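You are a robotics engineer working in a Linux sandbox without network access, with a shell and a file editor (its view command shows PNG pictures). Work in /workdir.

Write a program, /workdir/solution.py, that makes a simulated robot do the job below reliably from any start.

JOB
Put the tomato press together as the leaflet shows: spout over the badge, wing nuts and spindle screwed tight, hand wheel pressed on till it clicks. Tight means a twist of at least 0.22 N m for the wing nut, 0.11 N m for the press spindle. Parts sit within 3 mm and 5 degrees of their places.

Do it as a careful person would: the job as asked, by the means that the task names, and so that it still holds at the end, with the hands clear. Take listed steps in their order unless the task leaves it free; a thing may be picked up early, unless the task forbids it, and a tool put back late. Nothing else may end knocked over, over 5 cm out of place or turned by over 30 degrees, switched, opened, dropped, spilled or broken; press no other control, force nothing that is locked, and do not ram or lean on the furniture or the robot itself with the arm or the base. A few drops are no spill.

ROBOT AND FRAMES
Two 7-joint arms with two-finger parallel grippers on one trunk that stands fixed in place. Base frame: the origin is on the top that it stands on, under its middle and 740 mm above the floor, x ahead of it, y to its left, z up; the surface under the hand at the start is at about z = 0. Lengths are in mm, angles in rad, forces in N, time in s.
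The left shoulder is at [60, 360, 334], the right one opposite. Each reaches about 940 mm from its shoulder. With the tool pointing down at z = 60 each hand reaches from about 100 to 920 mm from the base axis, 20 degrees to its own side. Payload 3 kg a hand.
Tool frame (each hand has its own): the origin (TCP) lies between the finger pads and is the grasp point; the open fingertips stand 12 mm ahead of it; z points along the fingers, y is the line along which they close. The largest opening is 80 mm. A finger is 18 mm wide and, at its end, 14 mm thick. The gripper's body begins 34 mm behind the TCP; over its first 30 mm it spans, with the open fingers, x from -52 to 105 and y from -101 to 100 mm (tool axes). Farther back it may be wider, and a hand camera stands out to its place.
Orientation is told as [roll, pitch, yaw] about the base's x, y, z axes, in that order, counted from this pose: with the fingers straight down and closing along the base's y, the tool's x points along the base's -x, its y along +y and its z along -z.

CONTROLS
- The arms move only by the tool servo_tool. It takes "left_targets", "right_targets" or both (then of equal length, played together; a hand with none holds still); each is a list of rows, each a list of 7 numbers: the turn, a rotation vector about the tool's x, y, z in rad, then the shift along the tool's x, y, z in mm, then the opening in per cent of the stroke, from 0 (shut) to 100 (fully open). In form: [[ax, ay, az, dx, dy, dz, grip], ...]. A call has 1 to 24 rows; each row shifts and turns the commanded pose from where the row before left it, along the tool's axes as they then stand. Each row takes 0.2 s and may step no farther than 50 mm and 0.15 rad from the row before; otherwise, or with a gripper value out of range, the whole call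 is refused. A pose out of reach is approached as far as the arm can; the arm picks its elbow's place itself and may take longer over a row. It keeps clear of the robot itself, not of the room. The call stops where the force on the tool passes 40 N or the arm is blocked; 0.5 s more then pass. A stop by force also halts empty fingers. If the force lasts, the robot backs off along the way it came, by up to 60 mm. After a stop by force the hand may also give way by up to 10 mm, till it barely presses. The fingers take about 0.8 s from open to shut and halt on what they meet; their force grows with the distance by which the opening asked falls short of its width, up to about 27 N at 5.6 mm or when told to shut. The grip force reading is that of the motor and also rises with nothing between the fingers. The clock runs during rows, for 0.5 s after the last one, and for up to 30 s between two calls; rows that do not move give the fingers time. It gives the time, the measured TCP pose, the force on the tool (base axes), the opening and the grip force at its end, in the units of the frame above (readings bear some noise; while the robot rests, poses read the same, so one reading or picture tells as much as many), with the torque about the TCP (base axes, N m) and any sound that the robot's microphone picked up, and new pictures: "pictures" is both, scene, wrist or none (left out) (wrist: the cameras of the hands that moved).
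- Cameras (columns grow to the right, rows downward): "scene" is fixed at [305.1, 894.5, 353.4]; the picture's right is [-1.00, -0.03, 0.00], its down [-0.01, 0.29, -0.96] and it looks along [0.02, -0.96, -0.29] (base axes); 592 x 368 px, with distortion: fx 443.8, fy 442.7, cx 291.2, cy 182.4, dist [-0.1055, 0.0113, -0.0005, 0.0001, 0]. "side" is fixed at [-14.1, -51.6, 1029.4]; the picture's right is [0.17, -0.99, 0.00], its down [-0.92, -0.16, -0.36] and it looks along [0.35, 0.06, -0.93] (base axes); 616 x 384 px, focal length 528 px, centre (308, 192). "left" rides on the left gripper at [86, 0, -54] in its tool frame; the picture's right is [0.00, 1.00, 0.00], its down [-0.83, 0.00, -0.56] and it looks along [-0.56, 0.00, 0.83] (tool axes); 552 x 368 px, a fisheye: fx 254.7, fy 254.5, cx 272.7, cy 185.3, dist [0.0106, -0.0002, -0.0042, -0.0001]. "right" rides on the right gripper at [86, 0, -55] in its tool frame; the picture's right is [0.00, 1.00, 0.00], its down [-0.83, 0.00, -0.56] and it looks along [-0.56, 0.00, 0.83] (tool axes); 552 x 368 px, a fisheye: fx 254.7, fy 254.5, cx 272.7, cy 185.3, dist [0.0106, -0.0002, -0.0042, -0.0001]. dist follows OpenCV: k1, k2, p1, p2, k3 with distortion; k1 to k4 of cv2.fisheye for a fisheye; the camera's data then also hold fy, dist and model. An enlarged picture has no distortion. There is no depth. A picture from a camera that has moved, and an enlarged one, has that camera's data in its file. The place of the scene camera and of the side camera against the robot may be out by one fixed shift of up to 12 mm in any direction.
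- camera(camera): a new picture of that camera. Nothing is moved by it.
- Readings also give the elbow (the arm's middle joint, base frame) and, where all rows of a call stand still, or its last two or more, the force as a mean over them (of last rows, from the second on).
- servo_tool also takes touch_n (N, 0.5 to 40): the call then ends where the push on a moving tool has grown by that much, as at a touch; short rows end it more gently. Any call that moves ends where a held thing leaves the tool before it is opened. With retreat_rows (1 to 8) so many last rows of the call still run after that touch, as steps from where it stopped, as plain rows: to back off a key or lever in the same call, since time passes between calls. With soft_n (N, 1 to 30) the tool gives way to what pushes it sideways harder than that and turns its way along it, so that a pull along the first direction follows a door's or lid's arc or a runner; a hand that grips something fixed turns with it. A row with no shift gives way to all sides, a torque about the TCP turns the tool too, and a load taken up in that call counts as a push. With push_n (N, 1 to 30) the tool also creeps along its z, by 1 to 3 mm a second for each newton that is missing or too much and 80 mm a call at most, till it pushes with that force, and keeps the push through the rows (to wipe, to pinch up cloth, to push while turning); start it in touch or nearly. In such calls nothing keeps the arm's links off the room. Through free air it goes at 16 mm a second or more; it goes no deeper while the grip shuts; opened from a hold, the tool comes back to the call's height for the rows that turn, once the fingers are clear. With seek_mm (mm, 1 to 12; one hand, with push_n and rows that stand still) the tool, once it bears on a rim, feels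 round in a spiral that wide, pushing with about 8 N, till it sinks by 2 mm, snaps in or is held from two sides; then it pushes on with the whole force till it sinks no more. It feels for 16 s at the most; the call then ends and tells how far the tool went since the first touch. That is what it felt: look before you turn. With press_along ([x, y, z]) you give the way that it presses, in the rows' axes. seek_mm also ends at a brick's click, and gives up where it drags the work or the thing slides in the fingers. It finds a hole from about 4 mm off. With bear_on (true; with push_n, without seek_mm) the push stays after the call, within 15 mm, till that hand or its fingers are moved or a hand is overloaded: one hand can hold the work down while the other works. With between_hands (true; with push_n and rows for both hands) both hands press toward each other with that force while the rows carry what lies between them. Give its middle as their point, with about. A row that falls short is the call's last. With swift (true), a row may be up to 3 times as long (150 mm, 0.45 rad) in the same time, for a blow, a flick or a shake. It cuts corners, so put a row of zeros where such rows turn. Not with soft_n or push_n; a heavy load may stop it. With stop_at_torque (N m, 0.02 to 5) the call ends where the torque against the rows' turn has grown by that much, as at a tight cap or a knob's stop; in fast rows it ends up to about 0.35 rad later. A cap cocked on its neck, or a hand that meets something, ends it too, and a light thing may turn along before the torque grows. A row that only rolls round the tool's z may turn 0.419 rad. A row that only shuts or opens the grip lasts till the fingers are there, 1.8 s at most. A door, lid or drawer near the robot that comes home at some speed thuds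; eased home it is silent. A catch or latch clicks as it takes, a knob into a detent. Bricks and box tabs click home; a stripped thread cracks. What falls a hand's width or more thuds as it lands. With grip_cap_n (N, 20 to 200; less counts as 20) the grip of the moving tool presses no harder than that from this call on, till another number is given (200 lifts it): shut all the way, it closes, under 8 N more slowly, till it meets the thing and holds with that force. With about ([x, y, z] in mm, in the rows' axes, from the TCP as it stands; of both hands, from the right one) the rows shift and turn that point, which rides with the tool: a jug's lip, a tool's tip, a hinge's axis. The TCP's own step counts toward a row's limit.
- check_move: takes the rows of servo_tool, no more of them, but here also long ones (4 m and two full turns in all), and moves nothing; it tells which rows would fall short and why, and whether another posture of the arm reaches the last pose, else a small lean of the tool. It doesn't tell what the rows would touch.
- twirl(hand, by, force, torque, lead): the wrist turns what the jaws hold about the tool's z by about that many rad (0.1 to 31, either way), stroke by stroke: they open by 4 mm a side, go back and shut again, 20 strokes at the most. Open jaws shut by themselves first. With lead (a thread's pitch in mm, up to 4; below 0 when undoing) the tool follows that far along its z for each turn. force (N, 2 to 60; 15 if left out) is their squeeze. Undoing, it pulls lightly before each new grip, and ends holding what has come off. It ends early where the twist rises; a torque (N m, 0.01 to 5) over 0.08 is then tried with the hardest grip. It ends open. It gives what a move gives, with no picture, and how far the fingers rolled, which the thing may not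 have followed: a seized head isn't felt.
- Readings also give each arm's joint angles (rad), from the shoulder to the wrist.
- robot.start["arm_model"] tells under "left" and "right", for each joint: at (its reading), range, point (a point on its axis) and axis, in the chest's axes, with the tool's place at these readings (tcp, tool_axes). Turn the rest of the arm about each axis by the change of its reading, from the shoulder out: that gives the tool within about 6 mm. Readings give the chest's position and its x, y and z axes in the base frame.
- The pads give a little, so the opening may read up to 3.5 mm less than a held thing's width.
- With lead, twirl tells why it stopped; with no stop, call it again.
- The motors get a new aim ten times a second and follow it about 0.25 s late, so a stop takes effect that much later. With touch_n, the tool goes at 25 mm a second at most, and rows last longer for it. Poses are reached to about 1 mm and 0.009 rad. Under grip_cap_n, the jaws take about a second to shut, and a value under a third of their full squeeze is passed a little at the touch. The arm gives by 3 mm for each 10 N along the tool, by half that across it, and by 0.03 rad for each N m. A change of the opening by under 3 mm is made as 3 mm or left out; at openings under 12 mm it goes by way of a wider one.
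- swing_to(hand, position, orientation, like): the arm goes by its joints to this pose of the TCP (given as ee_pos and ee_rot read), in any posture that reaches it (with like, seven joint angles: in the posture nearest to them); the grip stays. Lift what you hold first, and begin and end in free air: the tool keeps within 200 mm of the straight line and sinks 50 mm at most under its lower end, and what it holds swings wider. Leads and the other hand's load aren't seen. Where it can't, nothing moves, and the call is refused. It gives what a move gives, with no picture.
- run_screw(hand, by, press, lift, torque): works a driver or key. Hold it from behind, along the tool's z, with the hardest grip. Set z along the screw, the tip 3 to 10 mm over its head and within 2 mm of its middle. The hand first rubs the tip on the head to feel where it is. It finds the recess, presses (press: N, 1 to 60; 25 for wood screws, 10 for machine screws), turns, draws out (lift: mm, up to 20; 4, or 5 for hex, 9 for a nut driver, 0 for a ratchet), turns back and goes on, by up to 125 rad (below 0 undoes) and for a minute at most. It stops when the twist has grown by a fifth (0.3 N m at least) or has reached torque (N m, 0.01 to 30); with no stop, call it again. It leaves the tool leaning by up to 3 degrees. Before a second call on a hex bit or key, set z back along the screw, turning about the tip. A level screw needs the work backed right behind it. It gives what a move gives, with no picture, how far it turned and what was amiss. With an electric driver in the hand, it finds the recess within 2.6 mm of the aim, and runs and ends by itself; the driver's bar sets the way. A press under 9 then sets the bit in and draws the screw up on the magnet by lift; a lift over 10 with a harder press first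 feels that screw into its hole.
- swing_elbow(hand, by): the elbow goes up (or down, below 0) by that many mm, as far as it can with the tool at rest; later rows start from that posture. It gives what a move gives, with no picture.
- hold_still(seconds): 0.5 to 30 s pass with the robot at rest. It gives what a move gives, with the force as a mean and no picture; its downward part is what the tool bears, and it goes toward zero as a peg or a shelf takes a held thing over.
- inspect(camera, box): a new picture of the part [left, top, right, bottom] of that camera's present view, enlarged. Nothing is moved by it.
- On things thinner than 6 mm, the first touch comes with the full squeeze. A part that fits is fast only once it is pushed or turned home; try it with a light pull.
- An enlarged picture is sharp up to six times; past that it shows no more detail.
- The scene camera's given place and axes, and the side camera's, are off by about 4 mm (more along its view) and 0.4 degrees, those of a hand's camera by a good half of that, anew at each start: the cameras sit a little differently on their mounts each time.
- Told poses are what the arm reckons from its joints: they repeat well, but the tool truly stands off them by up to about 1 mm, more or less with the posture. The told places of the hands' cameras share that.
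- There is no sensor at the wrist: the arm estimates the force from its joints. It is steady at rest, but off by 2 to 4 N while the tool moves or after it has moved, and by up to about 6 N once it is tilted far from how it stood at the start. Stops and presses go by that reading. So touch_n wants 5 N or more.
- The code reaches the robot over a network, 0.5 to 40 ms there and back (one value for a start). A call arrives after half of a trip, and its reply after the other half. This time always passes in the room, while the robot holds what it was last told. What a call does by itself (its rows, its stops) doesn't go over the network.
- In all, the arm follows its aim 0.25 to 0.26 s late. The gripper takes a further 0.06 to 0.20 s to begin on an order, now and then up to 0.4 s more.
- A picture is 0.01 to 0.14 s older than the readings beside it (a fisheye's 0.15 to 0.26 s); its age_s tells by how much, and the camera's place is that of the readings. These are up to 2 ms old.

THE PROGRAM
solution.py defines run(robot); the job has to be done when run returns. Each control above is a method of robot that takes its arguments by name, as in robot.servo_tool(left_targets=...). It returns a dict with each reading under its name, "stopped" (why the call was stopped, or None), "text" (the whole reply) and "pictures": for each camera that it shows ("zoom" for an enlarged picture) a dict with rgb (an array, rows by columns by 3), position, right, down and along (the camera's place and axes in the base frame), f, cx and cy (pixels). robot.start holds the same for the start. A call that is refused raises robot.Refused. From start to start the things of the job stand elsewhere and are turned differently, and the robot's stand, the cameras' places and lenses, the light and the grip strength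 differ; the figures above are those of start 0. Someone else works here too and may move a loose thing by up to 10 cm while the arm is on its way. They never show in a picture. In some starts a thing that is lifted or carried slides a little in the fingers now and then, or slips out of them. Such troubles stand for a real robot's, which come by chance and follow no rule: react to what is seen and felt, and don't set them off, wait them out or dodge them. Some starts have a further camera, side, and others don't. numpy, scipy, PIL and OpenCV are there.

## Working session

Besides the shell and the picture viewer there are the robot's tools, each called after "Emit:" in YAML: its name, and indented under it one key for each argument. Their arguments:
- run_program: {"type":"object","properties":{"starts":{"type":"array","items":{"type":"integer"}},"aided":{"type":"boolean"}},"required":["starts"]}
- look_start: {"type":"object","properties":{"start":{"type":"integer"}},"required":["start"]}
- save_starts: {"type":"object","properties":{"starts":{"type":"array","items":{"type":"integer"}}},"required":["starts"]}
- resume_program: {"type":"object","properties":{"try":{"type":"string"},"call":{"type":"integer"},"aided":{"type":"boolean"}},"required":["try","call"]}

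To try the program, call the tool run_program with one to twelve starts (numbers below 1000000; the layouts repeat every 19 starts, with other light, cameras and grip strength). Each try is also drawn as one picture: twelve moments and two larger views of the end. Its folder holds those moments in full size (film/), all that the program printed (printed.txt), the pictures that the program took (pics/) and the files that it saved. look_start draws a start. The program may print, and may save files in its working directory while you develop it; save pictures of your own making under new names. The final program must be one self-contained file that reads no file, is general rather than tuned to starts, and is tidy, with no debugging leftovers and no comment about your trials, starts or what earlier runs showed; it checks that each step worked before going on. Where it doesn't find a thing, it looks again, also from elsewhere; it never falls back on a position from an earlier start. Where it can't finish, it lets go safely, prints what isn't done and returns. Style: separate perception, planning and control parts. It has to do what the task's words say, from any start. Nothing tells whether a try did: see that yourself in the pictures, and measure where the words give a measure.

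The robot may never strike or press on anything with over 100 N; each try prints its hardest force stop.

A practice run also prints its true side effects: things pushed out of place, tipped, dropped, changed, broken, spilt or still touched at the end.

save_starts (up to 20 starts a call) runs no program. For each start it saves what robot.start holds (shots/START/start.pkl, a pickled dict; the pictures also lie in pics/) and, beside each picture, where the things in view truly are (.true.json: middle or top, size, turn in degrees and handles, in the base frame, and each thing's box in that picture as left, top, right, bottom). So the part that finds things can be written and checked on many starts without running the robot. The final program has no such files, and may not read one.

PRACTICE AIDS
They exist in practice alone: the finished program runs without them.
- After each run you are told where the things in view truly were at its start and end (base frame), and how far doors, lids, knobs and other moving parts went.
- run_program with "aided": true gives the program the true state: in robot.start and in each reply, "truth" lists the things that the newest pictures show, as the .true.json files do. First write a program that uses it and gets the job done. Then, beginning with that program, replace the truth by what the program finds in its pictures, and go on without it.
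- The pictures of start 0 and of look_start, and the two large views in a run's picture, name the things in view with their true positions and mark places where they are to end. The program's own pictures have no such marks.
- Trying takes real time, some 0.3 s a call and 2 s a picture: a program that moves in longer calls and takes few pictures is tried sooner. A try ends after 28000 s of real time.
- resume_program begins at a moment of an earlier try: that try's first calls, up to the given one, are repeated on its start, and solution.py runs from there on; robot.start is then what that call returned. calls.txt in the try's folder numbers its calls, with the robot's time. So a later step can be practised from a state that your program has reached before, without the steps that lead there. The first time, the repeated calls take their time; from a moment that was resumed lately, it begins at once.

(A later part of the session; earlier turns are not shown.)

```bash
cd /workdir && cat src/e_bsearch.py src/e_planning.py
```

```text
# ======================================================================================
# Perception II: finding things on the table
# ======================================================================================

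class Look(NamedTuple):
    """How a kind of thing appears: its colour, and how it may lie (tilts about its x axis, in degrees)."""

    tint: str
    tilts: tuple = (0,)
    round: bool = True
    mark: Shape = None      # a small piece of it that tells how it is turned
    turns: int = 1          # in how many ways it looks the same apart from that


LOOKS = {
    "leaflet": Look("grey", round=False),
    "drying board": Look("grey", round=False),
    "peg board": Look("grey", round=False, mark=Shape(SPINDLE_TUBE), turns=2),
    "base": Look("red", round=False, mark=Shape(BADGE), turns=2),
    "crossbar": Look("red", (0, 13, 26, 90), round=False),
    "basin": Look("grey", mark=Shape(SPOUT), turns=120),
    "drum": Look("grey", (0, 90)),
    "plate": Look("red", (0, 122)),
    "disc": Look("grey"),
    "wheel": Look("grey", (0, 22, 43, 180)),
    "sleeve": Look("grey", (0, 90)),
    "washer": Look("grey"),
    "spindle": Look("grey", (90, 78)),
    "button": Look("brass", (0, 30, 90, 180)),
    "nut": Look("brass", (0, 85, 125, 180), round=False),
}
SURE, PLAUSIBLE = 0.56, 0.36    # likenesses
TABLE_AREA = np.array([[90.0, -620.0], [680.0, 660.0]])


def grid_over(area, step):
    axes = [np.arange(low, high, step) for low, high in zip(*area)]
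    return np.stack(np.meshgrid(*axes, [0.0], indexing="ij"), -1).reshape(-1, 3)


def wood_chroma(views):
    """The colour of the table top, which fills most of these pictures."""
    ground = grid_over([(100, -480), (520, 560)], 10.0)
    chroma = np.concatenate([look_up(view.chroma, view.project(ground[view.shows(ground)])) for view in views])
    return np.median(chroma[chroma[:, 0] > np.percentile(chroma[:, 0], 45)], axis=0)


def facing_points(shape, pose, view, others):
    """Points of the shape's surface that the view shows, apart from those on its outline."""
    points = apply(pose, shape.surface(round(float(min(shape.reach / 7, 3 * np.ptp([shape.low, shape.high], axis=0).min())), 1)))
    points = points[view.shows(points)]
    points = points[hidden_by(shape, pose, points + 30 * unit(points - view.eye), view.eye)]
    for blocker in [*view.blockers, *others]:
        points = points[~hidden_by(*blocker, points, view.eye)]
    return points


def tint_share(tint, shape, pose, views, others=()):
    values = [view.tint(tint, facing_points(shape, pose, view, others)) for view in views]
    return np.concatenate(values + [[0.0]]).mean()


def turned_by_mark(body, views, others):
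    """The body's pose, turned about its axis so that its mark (spout, badge or tube) is where it shows."""
    look = LOOKS[body.kind]

    def merit(pose):
        blockers = [(body.shape, pose), *others]
        if body.kind == "base":
            return tint_share("grey", look.mark, pose, views, blockers)
        return (confirmed_edges(look.mark, pose, views, blockers, 2.0 if look.turns == 2 else 1.0) - 0.3).sum()

    return max((body.pose @ rot_z(a) for a in circle_of(look.turns)), key=merit)


def lying_poses(kind, tilt):
    """The poses in which a thing lies on the ground with this tilt, its middle over the origin."""
    shape = SHAPES[kind]
    pose = rot_x(math.radians(tilt)) @ shift(*-shape.middle)
    pose = moved(pose, -apply(pose, shape.surface(6.0))[:, 2].min() * UP)
    return [pose] if LOOKS[kind].round and tilt % 180 == 0 else [rot_z(yaw) @ pose for yaw in circle_of(32)]


def likely_places(kind, views, places):
    """Those of the places around which the pictures have the colour of this kind of thing."""
    size = np.sort(SHAPES[kind].high - SHAPES[kind].low)
    around = [(0, 0, 0)] + [(math.cos(a), math.sin(a), 0) for a in circle_of(6)]
    points = places[:, None] + (0.3 if size[1] > 80 else 0.2) * size[1] * np.array(around) + min(size[0] / 2, 12) * UP
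    total, count = np.zeros(len(places)), np.zeros(len(places))
    for view in views:
        shown = view.shows(points[:, 0], 8)
        total[shown] += view.tint(LOOKS[kind].tint, points[shown]).mean(1)
        count[shown] += 1
    return places[(count > 1) & (total > (0.3 if size[1] < 80 else 0.45) * count)]


@functools.lru_cache(maxsize=None)
def outline_from(kind, direction, distance):
    """A few points, and their tangents, of the edges that are seen from a place in the thing's frame."""
    shape = SHAPES[kind]
    eye = shape.middle + distance * unit(direction)
    points, tangents = shape.edges(eye, shape.reach / 6)
    seen = np.flatnonzero(~hidden_by(shape, np.eye(4), points, eye))
    seen = seen[::len(seen) // 90 + 1]
    return points[seen], tangents[seen]


def outline_scores(kind, pose, places, view, maps, scale):
    """How well a thing's edges, shifted to each place, meet those of the picture: (sums, counts)."""
    middle = places.mean(0)
    sight = apply(inverse(pose), view.eye - middle) - SHAPES[kind].middle
    points, tangents = outline_from(kind, tuple(np.round(4 * unit(sight))), 450.0)
    points, tangents = apply(pose, points), tangents @ pose[:3, :3].T
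    direction = view.project(middle + points + 0.2 * tangents) - view.project(middle + points)
    layers = np.round(np.arctan2(direction[:, 1], direction[:, 0]) / (math.pi / 8)).astype(np.int32) % 8
    offsets, points = ((p @ view.pose[:3, :3]).T.astype(np.float32) for p in (places - view.eye, points))
    x, y, z = offsets[:, :, None] + points[:, None]
    zoom = np.float32(view.focal * scale) / np.maximum(z, 1)
    columns, rows = ((v * zoom + np.float32(c * scale + 0.5)).astype(np.int32) for v, c in zip((x, y), view.centre))
    inside = (columns > 0) & (rows > 0) & (columns < maps.shape[2]) & (rows < maps.shape[1])
    values = maps.take((layers * maps.shape[1] + rows) * maps.shape[2] + columns, mode="clip")
    return (values * inside).sum(1), inside.sum(1) + 0.15 * len(layers)


def peaks_of(scores, places, apart):
    first = np.argmax(scores)
    far = np.flatnonzero(np.linalg.norm(places - places[first], axis=1) > apart)
    return [first, far[np.argmax(scores[far])]] if len(far) else [first]


class Match(NamedTuple):
    body: Body
    likeness: float     # 0 to 1: the share of its edges and colour that the pictures confirm
    merit: float        # for comparing it with other readings of the same pictures


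class Search:
    """Looks for one kind of thing in a set of pictures."""

    def __init__(self, kind, views, scene, area=TABLE_AREA, carried=(), without=()):
        """carried: bodies that stand on the thing; without: bodies of the scene to leave out of account."""
        self.kind, self.shape, self.views, self.scene, self.area = kind, SHAPES[kind], views, scene, area
        self.tolerance = float(np.clip(self.shape.reach / 11, 1.5, 12.0))
        self.known = scene.bodies(without)
        self.blockers, self.maps = scene.blockers(without), {}
        self.carried = [(body.shape, body.seat) for body in carried]

    def tiles(self):
        """The places that are worth trying, in groups that are seen from much the same direction."""
        places = grid_over(self.area, 1.4 * self.tolerance)
        if self.kind in GRASPS:
            places = self.scene.resting_places(places)
        for body in self.scene.others:
            places = places[~body.covers(places)]
        places = likely_places(self.kind, self.views, places)
        cells = places // max(120.0, 2 * self.shape.reach)
        tiles = np.unique(cells, axis=0, return_inverse=True)[1].ravel()
        return [places[tiles == k] for k in np.unique(tiles)]

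    def rough_poses(self, tilt, count, near=()):
        """The likeliest poses with this tilt, anywhere or near the given points."""
        found = []
        for tile in self.tiles:
            if len(near):
                tile = tile[np.linalg.norm(tile[:, None, :2] - np.array(near)[:, :2], axis=-1).min(1) < 25]
            seeing = [view for view in self.views if view.shows(tile).sum() > 0.05 * len(tile)]
            for view in set(seeing) - set(self.maps):
                self.maps[view] = view.edge_maps(self.tolerance / view.pixel_size(tile[0]))
            for pose in lying_poses(self.kind, tilt) if seeing else ():
                sums, counts = sum(np.array(outline_scores(self.kind, pose, tile, v, *self.maps[v])) for v in seeing)
                found += [(sums[k] / counts[k], moved(pose, tile[k])) for k in peaks_of(sums / counts, tile, self.shape.reach)]
        kept = []
        for _, pose in sorted(found, key=lambda item: -item[0]):
            rivals = [p for p in kept if np.linalg.norm(apply(p - pose, self.shape.middle)) < self.shape.reach]
            if len(kept) < count and len(rivals) < 2 and all(np.abs(p - pose)[:3, :3].max() > 0.6 for p in rivals):
                kept.append(pose)
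        return kept

    def surroundings(self, pose):
        middle = apply(pose, self.shape.middle)
        return ([view for view in self.views if view.shows(middle, -0.6 * self.shape.reach / view.pixel_size(middle))],
                [b for b in self.blockers if np.linalg.norm(apply(b[1], b[0].middle) - middle) < 250]
                + [(shape, pose @ seat) for shape, seat in self.carried])

    def refined(self, pose, widest=None, level=None):
        """The best match near this pose. A thing that starts out level stays so."""
        views, others = self.surroundings(pose)
        level = abs(pose[2, 2]) > 0.99999 if level is None else level
        doubt = (1e-4, 1e-4, 0.3, 20, 20, 1.5) if level else (0.25, 0.25, 0.3, 6, 6, 3)
        spreads = [s for s in (8.0, 4.0, 2.0) if s < (widest or 1.4 * self.tolerance)] + [1.0, 0.5]
        body = Body(self.kind, fit_pose(self.shape, pose, views, spreads, doubt, others))
        edges = confirmed_edges(self.shape, body.pose, views, others)
        colour = min(1.0, 0.2 + tint_share(LOOKS[self.kind].tint, self.shape, body.pose, views, others) / 0.8)
        likeness = colour * edges.sum() / (len(edges) + 8)
        points = body.surface(6.0)
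        clearance = abs((points[:, 2] - self.scene.ground(points)).min())
        merit = likeness + 0.1 * math.log(1 + len(edges) / max(len(views), 1)) + 0.04 * level
        return Match(body, likeness, merit - (0 if level else 0.025 * np.clip(clearance - 1.5, 0, 4)))

    def polished(self, match):
        """The match, or a better one right beside it."""
        body = match.body
        if LOOKS[self.kind].mark:
            match = self.refined(turned_by_mark(body, *self.surroundings(body.pose)), 2.5)
        starts = [moved(match.body.pose, 3 * np.array([math.cos(a), math.sin(a), 0])) for a in circle_of(4)]
        matches = [match] + [self.refined(pose, 1.5) for pose in starts]
        if self.kind in GRASPS:
            matches.append(self.refined(match.body.pose, 2.5, level=False))
        return max(matches, key=lambda m: m.merit)

    def distinct(self, matches):
        kept = []
        for match in sorted(matches, key=lambda m: -m.merit):
            if not any(overlap(match.body, other) for other in self.known + [m.body for m in kept]):
                kept.append(match)
        return kept

    def best(self, count, hints=()):
        """Up to so many bodies. If the hints are borne out, no other pose is tried."""
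        matches = [self.refined(pose) for pose in hints]
        if sum(m.likeness > SURE for m in self.distinct(matches)) >= count:
            return [m.body for m in self.distinct(matches)[:count]]
        for tilt in LOOKS[self.kind].tilts:
            sure = [m.body.middle for m in self.distinct(matches) if m.likeness > SURE]
            poses = self.rough_poses(tilt, 2 * count + 1) if len(sure) < count else self.rough_poses(tilt, 2 * count, sure)
            matches += [self.refined(pose) for pose in poses]
        matches = self.distinct(matches)
        matches[:count] = [self.polished(m) for m in matches[:count]]
        note(self.kind, [(round(m.likeness, 2), m.body.middle.round(), round(math.degrees(tilt_of(m.body.pose)))) for m in matches[:count + 1]])
        return [m.body for m in matches[:count] if m.likeness > PLAUSIBLE]


def overlap(body, other):
    """Whether two bodies claim the same place."""
    apart = np.linalg.norm(body.middle - other.middle)
    if "board" in body.kind:
        return other.shape.reach > 160 and other.covers(body.surface(12.0)).mean() > 0.1
    if body.kind == other.kind:
        return apart < 0.8 * np.sort(body.shape.high - body.shape.low)[1]
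    return "board" not in other.kind and apart < body.shape.reach + other.shape.reach and \
        other.shape.contains(apply(inverse(other.pose), body.surface(6.0)), 1.0).mean() > 0.15


def table_edge(views, axis, distances, span):
    """Where the wood ends along a base axis: that of the distances at which it gives way to grey."""
    steps = []
    for view in views:
        points = np.zeros((len(distances), len(span), 3))
        points[..., axis], points[..., 1 - axis] = distances[:, None], span
        grey = np.where(view.shows(points), look_up(view.chroma, view.project(points))[..., 0], np.nan)
        steps.append(grey[:-6] - grey[6:])
    steps = np.concatenate(steps, 1)
    seen = np.isfinite(steps).sum(1)
    drop = np.clip(np.nan_to_num(steps), -0.2, 0.2).sum(1) / (seen + 20)
    note("edge", axis, distances[3 + np.argmax(drop)], drop.max())
    return distances[3 + np.argmax(drop)] if drop.max() > 0.03 else None


def usual_poses(kind, scene):
    """Where parts of this kind are kept when they are on their pegs."""
    pegs = {"sleeve": (SLEEVE_PEGS, BOARD_TOP), "washer": (WASHER_PEGS, WASHER_PEG_TOP)}
    frames, height = pegs.get(kind, ((), 0))
    return [moved(peg, height * UP) for peg in scene.pegs(frames)]


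def read_walls(scene, views):
    front = table_edge(views, 0, np.arange(620, 1000, 2.0), np.arange(-500, 600, 10.0))
    side = table_edge(views, 1, np.arange(-470, -900, -2.0), np.arange(100, 680, 10.0))
    scene.walls = (front - 3 if front else scene.walls[0], side + 3 if side else scene.walls[1])


def read_table(scene, views, wide_views):
    """Bring the scene up to date from pictures of the whole table."""
    before, scene.loose = scene.loose, []
    if not scene.others:
        scene.others = Search("leaflet", views + wide_views, scene).best(1)
    boards, scene.boards = scene.boards, []
    for kind in ("drying board", "peg board"):
        known = [board for board in boards if board.kind == kind]
        scene.boards += Search(kind, views, scene).best(1, [board.pose for board in known]) or known
    press, scene.built = scene.built, []
    found = Search("base", views, scene, carried=press[1:]).best(1, [base.pose for base in press[:1]])
    scene.built = press or found
    if found:
        scene.shift_press(found[0].pose @ inverse(scene.built[0].pose))
    for kind in LOOKS:
        count = sum(fit.kind == kind for fit in LEAFLET_STEPS) - sum(body.kind == kind for body in scene.built)
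        if kind in GRASPS and count:
            hints = [body.pose for body in before if body.kind == kind] + usual_poses(kind, scene)
            scene.loose += Search(kind, views, scene).best(count, hints)
    return bool(found)


# ======================================================================================
# Planning: free space, postures and paths
# ======================================================================================

MAST = Shape(cylinder(60, 0, 80), box(-40, 90, -26, 26, 0, 125), cylinder(30, 0, 900, frame=shift(-45)))
SHELF_DEPTH, SHELF_UNDERSIDE = 260.0, 725.0
PEDESTAL_RADIUS = 76.0


class HeightMap:
    """The height of everything that stands on the table, seen from above."""

    CORNER, SIZE, CELL = np.array([-150.0, -750.0]), np.array([960.0, 1620.0]), 1.5
    BLOCK = 8

    def __init__(self, bodies):
        self.heights = np.zeros((self.SIZE / self.CELL).astype(int), np.float32)
        for points in [MAST.surface(4.0)] + [b.surface(4.0 if b.shape.reach > 200 else 1.4) for b in bodies]:
            np.maximum.at(self.heights, self.cells(points, self.CELL, self.heights), points[:, 2])
        self._grown = {}

    def cells(self, points, size, grid):
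        index = ((points[..., :2] - self.CORNER) / size).astype(np.int32)
        return np.clip(index[..., 0], 0, grid.shape[0] - 1), np.clip(index[..., 1], 0, grid.shape[1] - 1)

    def height(self, points, margin):
        """The greatest height within the margin around each point."""
        if margin not in self._grown:
            width = 2 * int(round(margin / self.CELL)) + 1
            disc = cv2.getStructuringElement(cv2.MORPH_ELLIPSE, (width, width))
            self._grown[margin] = cv2.dilate(self.heights, disc)
        return self._grown[margin][self.cells(points, self.CELL, self.heights)]

    def ball_height(self, centres, radius):
        """The lowest height that a ball's centre may have at each place."""
        size = self.CELL * self.BLOCK
        if ("ball", radius) not in self._grown:
            rows, columns = self.heights.shape
            coarse = self.heights.reshape(rows // self.BLOCK, self.BLOCK, -1, self.BLOCK).max((1, 3))
            n = int(radius / size) + 1
            padded, grown = np.pad(coarse, n), np.zeros_like(coarse)
            for i, j in itertools.product(range(-n, n + 1), repeat=2):
                gap = max(0.0, math.hypot(i, j) - 0.7) * size
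                if gap < radius:
                    window = padded[n + i:n + i + len(coarse), n + j:n + j + coarse.shape[1]]
                    grown = np.maximum(grown, window + math.sqrt(radius ** 2 - gap ** 2))
            self._grown["ball", radius] = grown
        grown = self._grown["ball", radius]
        return grown[self.cells(centres, size, grown)]


def transform_all(poses, points):
    return points.astype(np.float32) @ poses[:, :3, :3].transpose(0, 2, 1).astype(np.float32) \
        + poses[:, None, :3, 3].astype(np.float32)


def nearest(first, second):
    """For each of n sets of points, the least distance to another set (or to its own n-th set)."""
    second = second[None] if second.ndim == 2 else second
    return np.sqrt(((first[:, :, None] - second[:, None]) ** 2).sum(-1).min((1, 2)))


def finger_points(gap, step):
    return np.concatenate([apply(frame, FINGER.surface(step)) for frame in finger_frames(gap)])


class FreeSpace:
    """What one arm may do while the other arm and all things stand still."""

    def __init__(self, heights, walls, arm, other_arm, other_joints):
        self.heights, self.arm = heights, arm
        self.front_wall, self.side_wall = walls
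        self.pedestals = np.array([arm.shoulder[:2], other_arm.shoulder[:2]])
        balls, hand = other_arm.balls(other_arm.frames(other_joints))
        self.other = np.concatenate([balls[0], hand[0]])

    def _above(self, points, margin, rise):
        return (points[..., 2] > self.heights.height(points, margin) + rise).all(1)

    def _from_walls(self, points):
        return np.minimum(self.front_wall - points[..., 0], points[..., 1] - self.side_wall).min(1)

    def fingers_free(self, poses, gap, margin):
        return self._above(transform_all(poses, finger_points(gap, 3.0)), margin, 0.7)

    def hand_free(self, poses, gap, margin):
        """Whether the hand fits at each pose; the fingers may come nearer to things than its body."""
        poses = np.asarray(poses)
        free = self.fingers_free(poses, gap, margin)
        for step in (18.0, 7.0):
            body = transform_all(poses[free], HAND.surface(step))
            free[free] = self._above(body, margin + 4.0, margin + 1.0) & (self._from_walls(body) > 30)
        return free

    def _room(self, frames):
        """The least room, beyond a basic allowance, between this arm and walls, shelf and robot."""
        balls, hand = self.arm.balls(frames)
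        big, small = self.arm.BALL_RADIUS, self.arm.HAND_BALL_RADIUS
        from_shelf = np.hypot(np.maximum(0, self.front_wall - SHELF_DEPTH - balls[..., 0]),
                              np.maximum(0, SHELF_UNDERSIDE - balls[..., 2]))
        room = [self._from_walls(balls[:, 2:]) - big - 12, self._from_walls(hand) - small - 12,
                from_shelf.min(1) - big,
                nearest(balls[:, 2:], self.other) - 2 * big - 12, nearest(hand, self.other) - big - small - 12,
                (nearest(balls[:, -6:], balls[:, :3]) - 2 * big + 8) / 2.5, nearest(hand, balls[:, :10]) - big - small - 5]
        for points, radius in ((balls[:, 9:], big - 20), (hand, small - 10)):
            off_axis = np.linalg.norm(points[:, :, None, :2] - self.pedestals, axis=-1).min(-1)
            room.append(np.maximum(off_axis - PEDESTAL_RADIUS, points[..., 2] - 400).min(1) - radius)
        return np.min(room, axis=0)

    def _arm_above(self, frames, margin):
        outer = self.arm.balls(frames)[0][:, 2:-1]
        return (outer[..., 2] > self.heights.ball_height(outer, self.arm.BALL_RADIUS + margin)).all(1)

    def arm_free(self, joints, margin=12.0, room=None):
        joints = np.atleast_2d(joints)
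        frames = self.arm.frames(joints)
        return self._arm_above(frames, margin) & (self.arm.slack(joints) > 0.02) \
            & (self._room(frames) > (margin if room is None else room))

    def hovers(self, tools, points, margin=12.0):
        """Whether the given points of hand and load are well above all things at each tool pose."""
        return self._above(transform_all(np.asarray(tools), points), margin + 10, margin + 6)

    def travel_free(self, joints, points, margin=12.0, room=None):
        joints = np.atleast_2d(joints)
        free = self.arm_free(joints, margin, room)
        free[free] = self.hovers(self.arm.frames(joints[free])[:, 7], points, margin)
        return free

    def welcome(self, joints):
        """Whether postures are well away from those that the robot has refused."""
        refused = np.reshape(self.arm.shunned, (-1, 7))
        return (np.linalg.norm(np.atleast_2d(joints)[:, None] - refused, axis=-1) > 0.25).all(1)

    def strain(self, joints):
        """A measure of how awkward postures are."""
        frames = self.arm.frames(joints)
        axes = frames[:, :7, :3, 2]
        jacobian = np.concatenate([np.cross(axes, frames[:, 7:, :3, 3] - frames[:, :7, :3, 3]) / 400, axes], 2)
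        agility = np.linalg.svd(jacobian, compute_uv=False)[:, -1]
        near_limit = np.maximum(0, 0.4 - np.minimum(joints - self.arm.limits[:, 0], self.arm.limits[:, 1] - joints))
        return (12 * (near_limit ** 2).sum(1) + 12 * np.maximum(0, 0.22 - agility)
                + np.maximum(0, 600 - frames[:, 3, 2, 3]) / 150
                + np.maximum(0, 25 - self._room(frames)) / 15
                + 0.25 * (joints[:, [0, 2]] ** 2).sum(1) + 0.08 * joints[:, 4] ** 2)

    def best_postures(self, poses, near=None, wrist_room=False):
        """For each pose the best free posture and its cost; the cost is infinite where there is none."""
        best, cost = np.zeros((len(poses), 7)), np.full(len(poses), np.inf)
        if len(poses):
            index, joints = self.arm.postures(poses)
            keep = (np.abs(joints[:, [0, 2, 4]]) < 2.2).all(1)
            keep[keep] = self.arm_free(joints[keep], 8.0, 5.0) & self.welcome(joints[keep])
            index, joints = index[keep], joints[keep]
            costs = self.strain(joints)
            if wrist_room:
                costs += 3.0 * np.abs(joints[:, 6] - self.arm.stroke_start)
            if near is not None:
                costs += 0.15 * np.linalg.norm(joints - near, axis=1)
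            order = np.argsort(-costs)
            best[index[order]], cost[index[order]] = joints[order], costs[order]
        return best, cost

    def glide(self, joints, goal):
        """The posture after a straight move of the tool, or None if the arm is not free all the way."""
        start = self.arm.tool(joints)
        length = np.linalg.norm(goal[:3, 3] - start[:3, 3]) + 150 * np.linalg.norm(rotation_vector(inverse(start) @ goal))
        passed = [joints]
        for share in spaced(0.0, 1.0, 30 / max(length, 1.0))[1:]:
            passed.append(self.arm.follow(passed[-1], blend(start, goal, share)))
            if passed[-1] is None or np.abs(passed[-1] - passed[-2]).max() > 0.5:
                return None
        room = min(3.0, self._room(self.arm.frames(joints))[0] - 1)
        return passed[-1] if self.arm_free(np.array(passed[1:]), 4.0, room).all() else None

    def way_free(self, joints, way, points):
        """Whether the tool may move straight from pose to pose, near to where it hovers."""
        for start, end in zip(way, way[1:]):
            if not self.hovers([blend(start, end, share) for share in np.linspace(0, 1, 9)[1:]], points, 2.0).all():
                return False
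            joints = self.glide(joints, end)
            if joints is None:
                return False
        return True

    def rise_clear(self, joints, points, least):
        """The posture straight above this one from which the arm may travel, or None."""
        tool = self.arm.tool(joints)
        for lift in least + np.arange(0, 260, 20):
            raised = moved(tool, lift * UP)
            if self.hovers([raised], points, 13.0)[0]:
                hover = self.glide(joints, raised)
                if hover is None or self.travel_free(hover, points, room=-math.inf)[0]:
                    return hover
        return None

    def _line_free(self, start, end, points):
        steps = int(np.abs((end - start) * [1, 1, 1, 1, 0.6, 0.6, 0.3]).sum() / 0.04) + 2
        line = np.linspace(start, end, steps + 1)[1:-1]
        room = min(9.0, self._room(self.arm.frames([start, end])).min() - 1)
        if self.welcome([start, end]).all() and not self.welcome(line).all():
            return False
        return all(self.travel_free(part, points, 7.0, room).all() for part in (line[::5], line))

    def path(self, start, goal, points):
        """Joint waypoints from start to goal (two random trees, then cut short), or None."""
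        if self._line_free(start, goal, points):
            return [goal]
        random = np.random.default_rng(len(self.arm.shunned))
        trees = [[[start]], [[goal]]]
        for attempt in range(1500):
            branches = trees[attempt % 2]
            anchor = branches[random.integers(len(branches))][-1] if attempt % 3 == 2 else \
                start + random.uniform() * (goal - start)
            target = anchor + random.normal(0, random.uniform(0.15, min(0.3 + attempt / 100, 1.2)), 7)
            if not (self.travel_free(target, points)[0] and self.welcome(target)[0]):
                continue
            reached = []
            for tree in trees:
                for branch in sorted(tree, key=lambda b: np.linalg.norm(b[-1] - target) + 0.3 * len(b))[:2]:
                    if self._line_free(branch[-1], target, points):
                        reached.append(branch + [target])
                        tree.append(reached[-1])
                        break
            if len(reached) == 2:
                return self._shorten(reached[0] + reached[1][-2::-1], points, random)[1:]
        return None

    def _shorten(self, path, points, random):
        for _ in range(25):
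            k = int(random.integers(1, len(path) - 1))
            if self._line_free(path[k - 1], path[k + 1], points):
                path = path[:k] + path[k + 1:]
                if len(path) == 2:
                    break
                continue
            share = random.uniform(0.2, 0.8)
            between = path[k - 1] + share * (path[k + 1] - path[k - 1])
            nearer = path[k] + random.uniform(0.1, 0.5, 7) * (between - path[k])
            if self.travel_free(nearer, points, 9.0)[0] and self._line_free(path[k - 1], nearer, points) \
                    and self._line_free(nearer, path[k + 1], points):
                path[k] = nearer
        return path
```

```bash
cd /workdir && cat src/e_zgrasps.py src/f_control.py src/g_skills.py
```

```text
# ======================================================================================
# Planning II: grips, and the moves that bring a part to its place
# ======================================================================================

PAD_MIDDLE = 3.4


class Grasp(NamedTuple):
    pose: np.ndarray     # of the tool, in the part's frame
    width: float
    lean: float          # of the tool against the part's axis
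    cost: float


def pinches(point, width, leans, spins=(0.0,), depths=(PAD_MIDDLE, 6.0, 8.0), cost=0.0):
    """Grips across a point of a part. The depth is how far ahead of the TCP that point lies."""
    return [Grasp(shift(*point) @ rot_z(spin) @ rot_y(lean) @ TOOL_DOWN @ shift(z=-depth), width, lean,
                  cost + 0.6 * abs(lean) + 0.25 * (depth - depths[0]))
            for lean in np.radians(leans) for spin in spins for depth in depths]


def wall_pinches(radius, height, width, angles):
    grasps = pinches((0, radius, height), width, (0, -15, 15, 30), (0.0, math.pi), (PAD_MIDDLE,))
    return [g._replace(pose=rot_z(a) @ g.pose) for a in angles for g in grasps]


SLIGHT_LEANS = (0, -15, 15, -30, 30, 45)
ALL_LEANS = (0, *[sign * lean for lean in (15, 30, 40, 50, 62, 75, 90, 110, 130) for sign in (1, -1)])
QUARTER = math.pi / 2
GRASPS = {
    "basin": wall_pinches(58.75, 17.5, 2.5, np.radians([0, -20, 20, -40, 40, -135, 135, -150, 150])),
    "disc": pinches((0, 0, 18), 23.6, SLIGHT_LEANS),
    "drum": wall_pinches(46.5, 57, 3.0, [0.0]),
    "plate": pinches((0, 0, 46), 23.6, SLIGHT_LEANS + (-45, 60, -60, 75, 90), depths=(PAD_MIDDLE,)),
    "button": pinches((0, 0, 8), 24, ALL_LEANS, depths=(6.0, 8.0)),
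    "sleeve": pinches((0, 0, 104), 20, (0,), depths=(PAD_MIDDLE,))
    + pinches((0, 0, 97), 20, ALL_LEANS[1:15], depths=(PAD_MIDDLE, 6.0), cost=0.5),
    "crossbar": pinches((0, 0, 9), 32, SLIGHT_LEANS[:5], depths=(5.0, 7.0))
    + pinches((28, 0, 9), 32, SLIGHT_LEANS[:5], (0.0, math.pi), (5.0, 7.0), cost=2.0),
    "washer": pinches((0, 0, 1.5), 22, (0, -15, 15), depths=(8.0, 9.5, 11.3)),
    "nut": pinches((0, 0, 15), 41.5, ALL_LEANS + (150, -150, 180), (QUARTER,), (PAD_MIDDLE, 6.0, 8.0, 9.2))
    + [Grasp(shift(z=7) @ rot_x(QUARTER) @ g.pose, 14.5, QUARTER, g.cost)
       for g in pinches((0, 0, 0), 14.5, (0,), (0.0, math.pi), (6.0,), cost=3.0)],
    "spindle": pinches((0, 0, 46), 23.6, ALL_LEANS)
    + pinches((0, 0, 22), 12.5, (-90, 90), depths=(PAD_MIDDLE,), cost=3.0),
    "wheel": pinches((0, 0, 20), 56, SLIGHT_LEANS + (-45,), depths=(PAD_MIDDLE, 6.0)),
}


class Place(NamedTuple):
    """Somewhere for a part to be: all the poses that will do."""

    poses: list
    entry: float = 0.0
    drop: float = 0.0
    support: Body = None
    straight: bool = False     # whether the hand must be in line with the part
    cost: float = 0.0


class Hold(NamedTuple):
    """A hand on a part."""

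    part: np.ndarray
    grasp: Grasp
    opening: float
    rise: float
    cost: float
    joints: np.ndarray = None
    hover: np.ndarray = None

    @property
    def tool(self):
        return moved(self.part @ self.grasp.pose, self.rise * UP)


class Move(NamedTuple):
    side: str
    pick: Hold
    put: Hold
    place: Place

    @property
    def cost(self):
        return self.pick.cost + self.put.cost + self.pick.grasp.cost + self.place.cost


def hand_points(gap, load=None, grasp=None):
    """Points on the hand, and on a shape that it holds, in the tool's frame."""
    points = [HAND.surface(12.0), finger_points(gap, 8.0)]
    if load is not None:
        points.append(apply(inverse(grasp), load.surface(9.0)))
    return np.concatenate(points)


def clears_part(shape, hold):
    """Whether the open hand can come straight down to its hold without touching the part."""
    points = np.concatenate([finger_points(hold.opening, 3.0), PALM])
    lifted = apply(hold.grasp.pose, points) + np.array([-1.2, 2, 5, 9, 14, 22, 34])[:, None, None] * hold.part[2, :3]
    return not shape.contains(lifted, -1.5).any()


class MovePlanner:
    """Finds the first of the moves that take one part to its goal."""

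    def __init__(self, body, spaces):
        self.body, self.spaces, self.grasps = body, spaces, GRASPS[body.kind]
        self._fitting, self._reached = {}, {}

    def _fitting_holds(self, place, index):
        """The holds with one grasp for which the hand has room."""
        key = id(place), index
        if key not in self._fitting:
            grasp, space, holds = self.grasps[index], self.spaces["left"], {}
            tools = np.array(place.poses) @ grasp.pose
            for rise, play in itertools.product(sorted({0.0, place.drop / 2, place.drop}), (6.0, 3.5)):
                opening = min(max(grasp.width + 2 * play, 13.0), FULL_GAP)
                todo = np.array([k for k, tool in enumerate(tools) if k not in holds and tool[2, 2] < 0.2], int)
                poses = shift(z=rise) @ tools[todo]
                fits = space.hand_free(poses, opening, 1.5)
                fits[fits] = space.fingers_free(poses[fits], grasp.width - 1, 0.0)
                roomy = space.hand_free(poses[fits], opening, 4.5)
                for k, easy in zip(todo[fits], roomy):
                    cost = 0.2 * rise + 0.2 * (6 - play) + (0.0 if easy else 1.0) + 0.5 * (1 + tools[k, 2, 2])
                    cost += 4.0 * abs(tools[k, 2, 1])
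                    holds[k] = Hold(place.poses[k], grasp, opening, rise, cost)
            self._fitting[key] = place, sorted(holds.values(), key=lambda hold: hold.cost)
        return self._fitting[key][1]

    def _best_hold(self, side, place, index):
        key = side, id(place), index
        if key not in self._reached:
            space, holds = self.spaces[side], self._fitting_holds(place, index)
            joints, strain = space.best_postures([hold.tool for hold in holds], wrist_room=place.straight)
            ranked = [hold._replace(joints=q, cost=hold.cost + s) for hold, q, s in zip(holds, joints, strain) if s < np.inf]
            ranked.sort(key=lambda hold: hold.cost)
            checked = (self._with_hover(space, hold, place) for hold in ranked[:8])
            self._reached[key] = next((hold for hold in checked if hold), None)
        return self._reached[key]

    def _with_hover(self, space, hold, place):
        for opening in (hold.opening, hold.opening + 10):
            hold = hold._replace(opening=min(opening, FULL_GAP))
            if clears_part(self.body.shape, hold) and space.hand_free([hold.tool], hold.opening, 1.5)[0]:
                points = hand_points(hold.opening, self.body.shape, hold.grasp.pose)
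                hover = space.rise_clear(hold.joints, points, max(place.entry + 20, 45))
                return None if hover is None else hold._replace(hover=hover)
        return None

    def carry(self, start, end):
        """The cheapest single move between two places, or None."""
        bounds = []
        for index, grasp in enumerate(self.grasps):
            if (grasp.lean == 0 or not end.straight) and self._fitting_holds(start, index) \
                    and self._fitting_holds(end, index):
                least = sum(self._fitting_holds(place, index)[0].cost for place in (start, end))
                bounds.append((least + grasp.cost + end.cost, index))
        best = None
        for bound, index in sorted(bounds):
            if best and best.cost < bound + 1.5:
                break
            for side in self.spaces:
                pick = self._best_hold(side, start, index)
                put = pick and self._best_hold(side, end, index)
                if put and (not best or Move(side, pick, put, end).cost < best.cost):
                    best = Move(side, pick, put, end)
        return best

    def _place_at(self, pose):
        return Place(look_alikes(self.body.kind, pose))

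    def _by_way_of(self, start, stands, goal):
        best = None
        for stand in stands:
            if best and best.cost < stand.cost + 6:
                break
            move = self.carry(start, stand)
            if move and (not best or move.cost < best.cost) and self.carry(self._place_at(move.put.part), goal):
                best = move
        return best

    def first_move(self, goal, stands, spots):
        """Straight to the goal; else to a stand where the part is gripped anew; else to an open spot."""
        start = self._place_at(self.body.pose)
        move = self.carry(start, goal) or self._by_way_of(start, stands, goal)
        for spot in [] if move else spots:
            move = self.carry(start, spot)
            there = move and self._place_at(move.put.part)
            if move and (self.carry(there, goal) or self._by_way_of(there, stands, goal)):
                return move
            move = None
        return move


def all_yaws(pose):
    return [shift(*pose[:3, 3]) @ rot_z(a) @ placed(pose, (0, 0, 0)) for a in circle_of(24)]


def goal_of(fit, mate):
    pose = mate.pose @ shift(*fit.seat)
    if fit.kind not in ("basin", "crossbar"):
        pose = shift(*pose[:3, 3])
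    poses = all_yaws(pose) if fit.kind == "nut" else look_alikes(fit.kind, pose)
    return Place(poses, fit.entry, fit.drop, mate, straight=fit.fixing != "rests")


def open_ground(boards, heights, radius):
    """Points on the boards that have flat ground all round, and the board of each."""
    found = []
    for board in boards:
        points = apply(board.pose, [(x, y, BOARD_TOP) for x in (-85, 0, 85) for y in (-90, 0, 90)])
        found += [(p, board) for p in points[heights.height(points, radius) < BOARD_TOP + 1]]
    return found


def stands_for(body, scene, heights):
    """Where a part may be stood upright, to be gripped anew from above."""
    stands = []

    def add(pose, support, cost, entry=0.0):
        if heights.height(pose[:3, 3], 24.0) < pose[2, 3] + entry + 2:
            poses = look_alikes(body.kind, pose) if body.kind == "basin" else all_yaws(shift(*pose[:3, 3]))
            stands.append(Place(poses, entry, support=support, cost=cost))

    for support in scene.built:
        if (body.kind, support.kind) == ("nut", "crossbar"):
            for x in (-46, 46):
                add(support.pose @ shift(x, 0, 16), support, 0.0)
    for board in scene.boards:
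        if (body.kind, board.kind) == ("spindle", "peg board"):
            add(board.pose @ TUBE @ shift(z=10), board, 0.0, 32.0)
        if (body.kind, board.kind) == ("nut", "peg board"):
            for peg in WASHER_PEGS:
                add(board.pose @ peg @ shift(z=16), board, 2.0, 6.0)
    if body.kind not in ("spindle", "sleeve"):
        for point, board in open_ground(scene.boards, heights, min(body.shape.reach, 60.0) + 15):
            add(placed(body.pose if body.kind == "basin" else np.eye(4), point), board,
                3.0 + np.linalg.norm(point - body.middle) / 300)
    return sorted(stands, key=lambda stand: stand.cost)[:8]


def spots_for(body, scene, heights):
    """Where a part may be laid down as it lies now, but with room around it."""
    ground = open_ground(scene.boards, heights, body.shape.reach + 25)
    ground.sort(key=lambda found: np.linalg.norm(found[0] - [380, body.middle[1] / 2, 0]))
    spots = []
    for point, board in ground[:4]:
        for yaw in circle_of(4):
            pose = rot_z(yaw - yaw_of(body.pose @ rot_y(-QUARTER))) @ body.pose
            pose = moved(pose, point - apply(pose, body.shape.middle))
            lowest = apply(pose, body.shape.surface(3.0))[:, 2].min()
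            spots.append(Place([moved(pose, (BOARD_TOP - lowest) * UP)], support=board))
    return spots


# ======================================================================================
# Control I: one arm's motions, grip and camera
# ======================================================================================

class Trouble(Exception):
    """A step that did not go as planned."""


class Arm:
    """Drives one arm and keeps track of its state and of what it holds."""

    ROW_SHIFT, ROW_TURN, ROW_ROLL, ROWS = 40.0, 0.14, 0.4, 24
    FIELD = np.array([[-180.0, -170.0], [180.0, 165.0]])    # the useful part of the fisheye picture

    def __init__(self, robot, side):
        self.robot, self.side = robot, side
        self.model = Kinematics(side, robot.start)
        self.read(robot.start)
        self.opening = self.gap
        self.load, self.grip = None, np.eye(4)
        self.lens = robot.start["pictures"][side]
        self.told_mount = placed(CAMERA_MOUNT, apply(inverse(self.pose), self.lens["position"]))
        self.mount_error = np.eye(4)

    def read(self, reply):
        def value(name):
            return np.array(reply[f"{self.side}_{name}"], float)

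        self.reply = reply
        self.pose = pose_from_reading(value("ee_pos"), value("ee_rot"))
        self.joints, self.gap = value("joint angles"), float(value("finger_gap"))
        self.force, self.torque = value("ft_force"), value("torque")
        return reply

    def points(self):
        return hand_points(self.gap, self.load and self.load.shape, inverse(self.grip))

    def blockers(self, tool):
        held = [(self.load.shape, tool @ self.grip)] if self.load else []
        return [(FINGER, tool @ frame) for frame in finger_frames(self.gap)] + held

    def rows(self, rows, **options):
        """Play rows of (turn, shift) in the tool's axes. Returns why they were stopped, or None."""
        grip = float(np.clip(self.opening / FULL_GAP * 100, 0, 100))
        for first in range(0, len(rows), self.ROWS):
            targets = [[*map(float, row), grip] for row in rows[first:first + self.ROWS]]
            self.read(self.robot.servo_tool(**{self.side + "_targets": targets}, pictures="none", **options))
            if self.reply["stopped"]:
                return self.reply["stopped"]
        return None

    def move(self, goal, step=ROW_SHIFT, **options):
        """A straight move of the tool. Returns why it was stopped, or None."""
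        change = inverse(self.pose) @ goal
        spin = rotation_vector(change)
        count = int(max(np.linalg.norm(change[:3, 3]) / step, np.linalg.norm(spin) / self.ROW_TURN)) + 1
        return self.rows([[*spin / count, *turn(-spin * k / count)[:3, :3] @ change[:3, 3] / count]
                          for k in range(count)], **options)

    def go(self, goal, step=ROW_SHIFT):
        """A straight move through free air."""
        stop = self.move(goal, step)
        if stop or np.linalg.norm(self.pose[:3, 3] - goal[:3, 3]) > 8:
            raise Trouble(f"the {self.side} hand did not get where it was sent ({stop or 'out of reach'})")

    def settle(self, goal, point=(0.0, 0.0, 0.0), tolerance=0.35):
        """Move until the given point of the tool is level with where the goal pose has it."""
        self.go(goal, 25.0)
        for _ in range(5):
            miss = apply(goal, point) - apply(self.pose, point)
            lean = np.linalg.norm(rotation_vector(inverse(self.pose) @ goal))
            if np.linalg.norm(miss[:2]) < tolerance and abs(miss[2]) < 1.0 and lean < 0.015:
                break
            self.go(goal if lean > 0.012 else moved(self.pose, 0.7 * miss))
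        note("settle", _, miss, lean)

    def lower(self, steps, **options):
        """Straight down by the given steps."""
        return self.rows([[0, 0, 0, *(-step * self.pose[2, :3])] for step in steps], **options)

    def swing(self, joints):
        """Go to a posture along the straight line in joint space, in short hops.
        Returns the posture to which the robot refused to go, or None."""
        hops = int((np.abs(joints - self.joints) / [0.7, 0.7, 0.9, 0.7, 1.2, 1.2, 2.9]).max()) + 1
        for waypoint in np.linspace(self.joints, joints, hops + 1)[1:]:
            pose = self.model.tool(waypoint)
            try:
                self.read(self.robot.swing_to(hand=self.side, position=pose[:3, 3].tolist(),
                                              orientation=angles_of(pose).tolist(), like=waypoint.tolist()))
            except self.robot.Refused as refusal:
                note("refused", self.side, self.joints, waypoint, refusal)
                return waypoint
            if np.abs((self.joints - waypoint)[[1, 3, 5]]).max() > 0.05:
                note("swing off", self.side, waypoint, self.joints - waypoint, self.pose[:3, 3] - pose[:3, 3])
            if self.reply["stopped"]:
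                raise Trouble(f"the {self.side} arm was stopped: {self.reply['stopped']}")
        return None

    def set_opening(self, opening, **options):
        self.opening = opening
        self.rows([[0.0] * 6], **options)

    def rest(self, seconds=0.5):
        self.read(self.robot.hold_still(seconds=seconds))

    def offsets_of(self, tool, points):
        """Where points show in the hand camera's fisheye picture, from its centre."""
        local = apply(inverse(tool @ self.told_mount), points)
        angles = np.arctan2(np.hypot(local[..., 0], local[..., 1]), local[..., 2])
        return self.lens["f"] * angles[..., None] * unit(local[..., :2])

    def sees(self, tool, point, border=25):
        offset, eye = self.offsets_of(tool, point), (tool @ self.told_mount)[:3, 3]
        inside = (offset > self.FIELD[0] + border).all() and (offset < self.FIELD[1] - border).all()
        return inside and not any(hidden_by(*blocker, point[None], eye)[0] for blocker in self.blockers(tool)[:2])

    def photo(self, points, margin):
        """An enlarged picture of the points and a margin around them. The arm should be at rest."""
        points = (np.reshape(points, (-1, 1, 3)) + margin * np.r_[np.eye(3), -np.eye(3)]).reshape(-1, 3)
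        offsets = np.clip(self.offsets_of(self.pose, points), *self.FIELD)
        half = np.minimum(max(np.ptp(offsets, axis=0).max() / 2, 46), np.ptp(self.FIELD, axis=0) / 2)
        middle = np.clip((offsets.min(0) + offsets.max(0)) / 2, self.FIELD[0] + half, self.FIELD[1] - half)
        return self.zoom(middle - half, middle + half)

    def zoom(self, low, high):
        """An enlarged picture of a part of the fisheye's, given by its corners' offsets from the centre."""
        frame = [int(v) for v in np.r_[low, high] + [self.lens["cx"], self.lens["cy"]] * 2]
        picture = self.robot.inspect(camera=self.side, box=frame)["pictures"]["zoom"]
        return View(np.asarray(picture["rgb"]), camera_pose(picture) @ self.mount_error, picture["f"],
                    (picture["cx"] - 0.5, picture["cy"] - 0.5), self.blockers(self.pose))

    def calibrate(self):
        """Find how the camera really sits on the hand, from pictures of the finger pads."""
        self.mount_error, shots = np.eye(4), []
        for gap in (24.0, 76.0):
            self.set_opening(gap)
            self.rest()
            for side in (-1, 1):
                view = self.photo(apply(self.pose, (0, side * (gap / 2 + 5), 2)), 21.0)
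                view.pose = self.told_mount
                shots.append((view, pad_edges(self.gap, side)))
        error, support = true_mount(shots)
        note("mount", self.side, error[:3, 3], support)
        if support > 0.6:
            self.mount_error = error
        return support > 0.6


# ======================================================================================
# Control II: both arms among the things on the table
# ======================================================================================

PARKED = {"left": np.array([-0.6, -0.75, 0, 2.35, 0, 1.54, 0]), "right": np.array([0.0, -0.75, 0, 2.35, 0, 1.54, 0])}
TOUCH = 7.0


class Rig:
    """Moves the arms without collisions, and takes pictures."""

    def __init__(self, robot, scene):
        self.scene = scene
        self.arms = {side: Arm(robot, side) for side in SIDES}

    def other(self, arm):
        return self.arms["left" if arm.side == "right" else "right"]

    def space(self, arm, heights=None, other_joints=None):
        other = self.other(arm)
        heights = heights or HeightMap(self.scene.bodies([arm.load]))
        return FreeSpace(heights, self.scene.walls, arm.model, other.model,
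                         other.joints if other_joints is None else other_joints)

    def travel(self, arm, joints):
        """Take the arm to a posture, around everything that is known."""
        space, points = self.space(arm), arm.points()
        for _ in range(6):
            if not space.travel_free(arm.joints, points, 9.0, -math.inf)[0]:
                hover = space.rise_clear(arm.joints, points, 10)
                arm.go(moved(arm.pose, 40 * UP) if hover is None else arm.model.tool(hover))
                continue
            path = space.path(arm.joints, joints, points)
            if path is None:
                break
            refused = next((r for r in map(arm.swing, path) if r is not None), None)
            if refused is None:
                return
            arm.model.shunned.append(refused)
            if space.way_free(arm.joints, [arm.pose, arm.model.tool(refused)], points):
                arm.move(arm.model.tool(refused))
            if not space.welcome(joints)[0]:
                if np.allclose(arm.pose, arm.model.tool(joints), atol=5):
                    return
                break
        raise Trouble(f"the {arm.side} arm finds no way to where it is needed")

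    def park(self, arm):
        if np.abs(arm.joints - PARKED[arm.side]).max() > 0.2:
            self.travel(arm, PARKED[arm.side])

    def take_turn(self, side):
        """The arm of that side, with the other one out of its way."""
        self.park(self.other(self.arms[side]))
        return self.arms[side]

    def two_views(self, arm, subject, margin):
        """Pictures of some points from beside the hand's present pose and from that pose itself."""
        point = np.reshape(subject, (-1, 3)).mean(0)
        home, space, points = arm.pose, self.space(arm), arm.points()
        sight = unit((home @ CAMERA_MOUNT)[:3, 3] - point)

        def merit(pose):
            other_sight = unit((pose @ CAMERA_MOUNT)[:3, 3] - point)
            return min(math.acos(np.clip(sight @ other_sight, -1, 1)), 0.5) + 0.5 * other_sight[2] - 0.002 * pose[2, 3]

        poses = [moved(home, (reach * math.cos(a), reach * math.sin(a), lift))
                 for a in circle_of(12) for reach in (45, 80) for lift in (0, 30, 70)]
        views = []
        for pose in sorted(poses, key=merit, reverse=True):
            way = [home, placed(home, [*home[:2, 3], pose[2, 3]]), pose]
            if arm.sees(pose, point) and space.way_free(arm.joints, way, points):
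                for via in way[1:] if pose[2, 3] > home[2, 3] else way[2:]:
                    arm.go(via)
                arm.rest()
                views.append(arm.photo(subject, margin))
                for via in way[1::-1] if pose[2, 3] > home[2, 3] else way[:1]:
                    arm.go(via)
                break
        arm.rest()
        return views + [arm.photo(subject, margin)]


class Handler:
    """Picks parts up and sets them down."""

    def __init__(self, rig):
        self.rig, self.scene = rig, rig.scene

    def pick(self, arm, body, hold):
        """Take a part. Returns False if it lies otherwise than was thought."""
        arm.set_opening(hold.opening)
        self.rig.travel(arm, hold.hover)
        views = self.rig.two_views(arm, body.surface(9.0), 8.0)
        others = self.scene.blockers([body])
        body.pose = fit_pose(body.shape, hold.part, views, doubt=(0.05, 0.05, 0.2, 5, 5, 3), others=others)
        support = edge_support(body.shape, body.pose, views, others)
        tool = body.pose @ hold.grasp.pose
        note("pick", body.kind, arm.side, body.middle, tilt_of(body.pose), "moved", tool[:3, 3] - hold.tool[:3, 3], support)
        show(views, [(body.shape, body.pose)])
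        if support < 0.4:
            raise Trouble(f"the {body.kind} is not where it was")
        if np.linalg.norm(tool[:3, 3] - hold.tool[:3, 3]) > 3.5:
            return False
        hover = arm.pose
        arm.settle(moved(tool, 22 * UP), tolerance=0.6)
        height = arm.pose[2, 3] - tool[2, 3]
        stop = arm.lower([height / 8] * 8, touch_n=TOUCH + 2)
        note("down", stop, arm.pose[:3, 3] - tool[:3, 3], arm.force)
        if arm.pose[2, 3] > tool[2, 3] + 3:
            arm.go(hover)
            raise Trouble(f"the fingers met something on their way to the {body.kind}")
        arm.set_opening(0.0)
        note("shut", arm.gap, arm.reply[arm.side + "_finger_force"], arm.pose[:3, 3] - tool[:3, 3], arm.force)
        arm.load, arm.grip = body, inverse(arm.pose) @ body.pose
        arm.grip = moved(arm.grip, (0, -apply(arm.grip, hold.grasp.pose[:3, 3])[1], 0))
        arm.lower([-4.0] * 3 + [-10.0] * 2)
        arm.go(placed(arm.pose, [*arm.pose[:2, 3], hover[2, 3]]), 25.0)
        note("lifted", arm.gap, arm.force, arm.reply["stopped"])
        if arm.gap < hold.grasp.width / 2:
            arm.load = None
            return False
        return True

    def check_grip(self, arm):
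        """Measure how the held part sits in the fingers."""
        body = arm.load
        view = arm.photo(apply(arm.pose @ arm.grip, body.shape.surface(9.0)), 6.0)
        view.pose, view.blockers = inverse(arm.pose) @ view.pose, arm.blockers(np.eye(4))[:2]
        grip = fit_pose(body.shape, arm.grip, [view], doubt=(0.03, 0.1, 0.05, 1.0, 0.5, 1.0))
        support = edge_support(body.shape, grip, [view])
        note("grip", body.kind, grip[:3, 3] - arm.grip[:3, 3], rotation_vector(grip @ inverse(arm.grip)), support)
        show([view], [(body.shape, grip)])
        arm.grip = grip

    def put(self, arm, hold, place):
        body, support = arm.load, place.support
        self.rig.travel(arm, hold.hover)
        seat = inverse(support.pose) @ hold.part
        mouth = hold.part[:3, 3] + place.entry * UP
        views = self.rig.two_views(arm, mouth, 25 if body.kind in ("sleeve", "washer", "nut", "button") else 90)
        self.check_grip(arm)
        others = self.scene.blockers([body, support])
        support.pose = fit_pose(support.shape, support.pose, views, doubt=(1e-4, 1e-4, 0.02, 3, 3, 2), others=others)
        target = support.pose @ seat
        note("target", support.kind, support.pose[:3, 3], target[:3, 3] - hold.part[:3, 3], edge_support(support.shape, support.pose, views, others))
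        show(views, [(support.shape, support.pose)], others)
        tool = target @ inverse(arm.grip)
        hover = arm.pose
        arm.settle(moved(tool, (place.entry + 5) * UP), arm.grip[:3, 3])
        for goal_height, step in ((max(place.entry - 5, 4), 1.0), (4 + hold.rise, 4.0), (hold.rise - (0 if place.drop else 3), 1.0)):
            left = arm.pose[2, 3] - tool[2, 3] - goal_height
            if left > 0.5:
                count = int(math.ceil(left / step))
                stop = arm.lower([left / count] * count, touch_n=TOUCH)
                note("lower", stop, apply(arm.pose, arm.grip[:3, 3]) - target[:3, 3], arm.force, arm.torque)
                if stop:
                    break
        body.pose = target
        arm.load = None
        arm.set_opening(hold.opening)
        note("open", arm.gap, arm.force)
        arm.lower([-4.0] * 3)
        arm.go(placed(arm.pose, [*arm.pose[:2, 3], hover[2, 3]]), 25.0)
```

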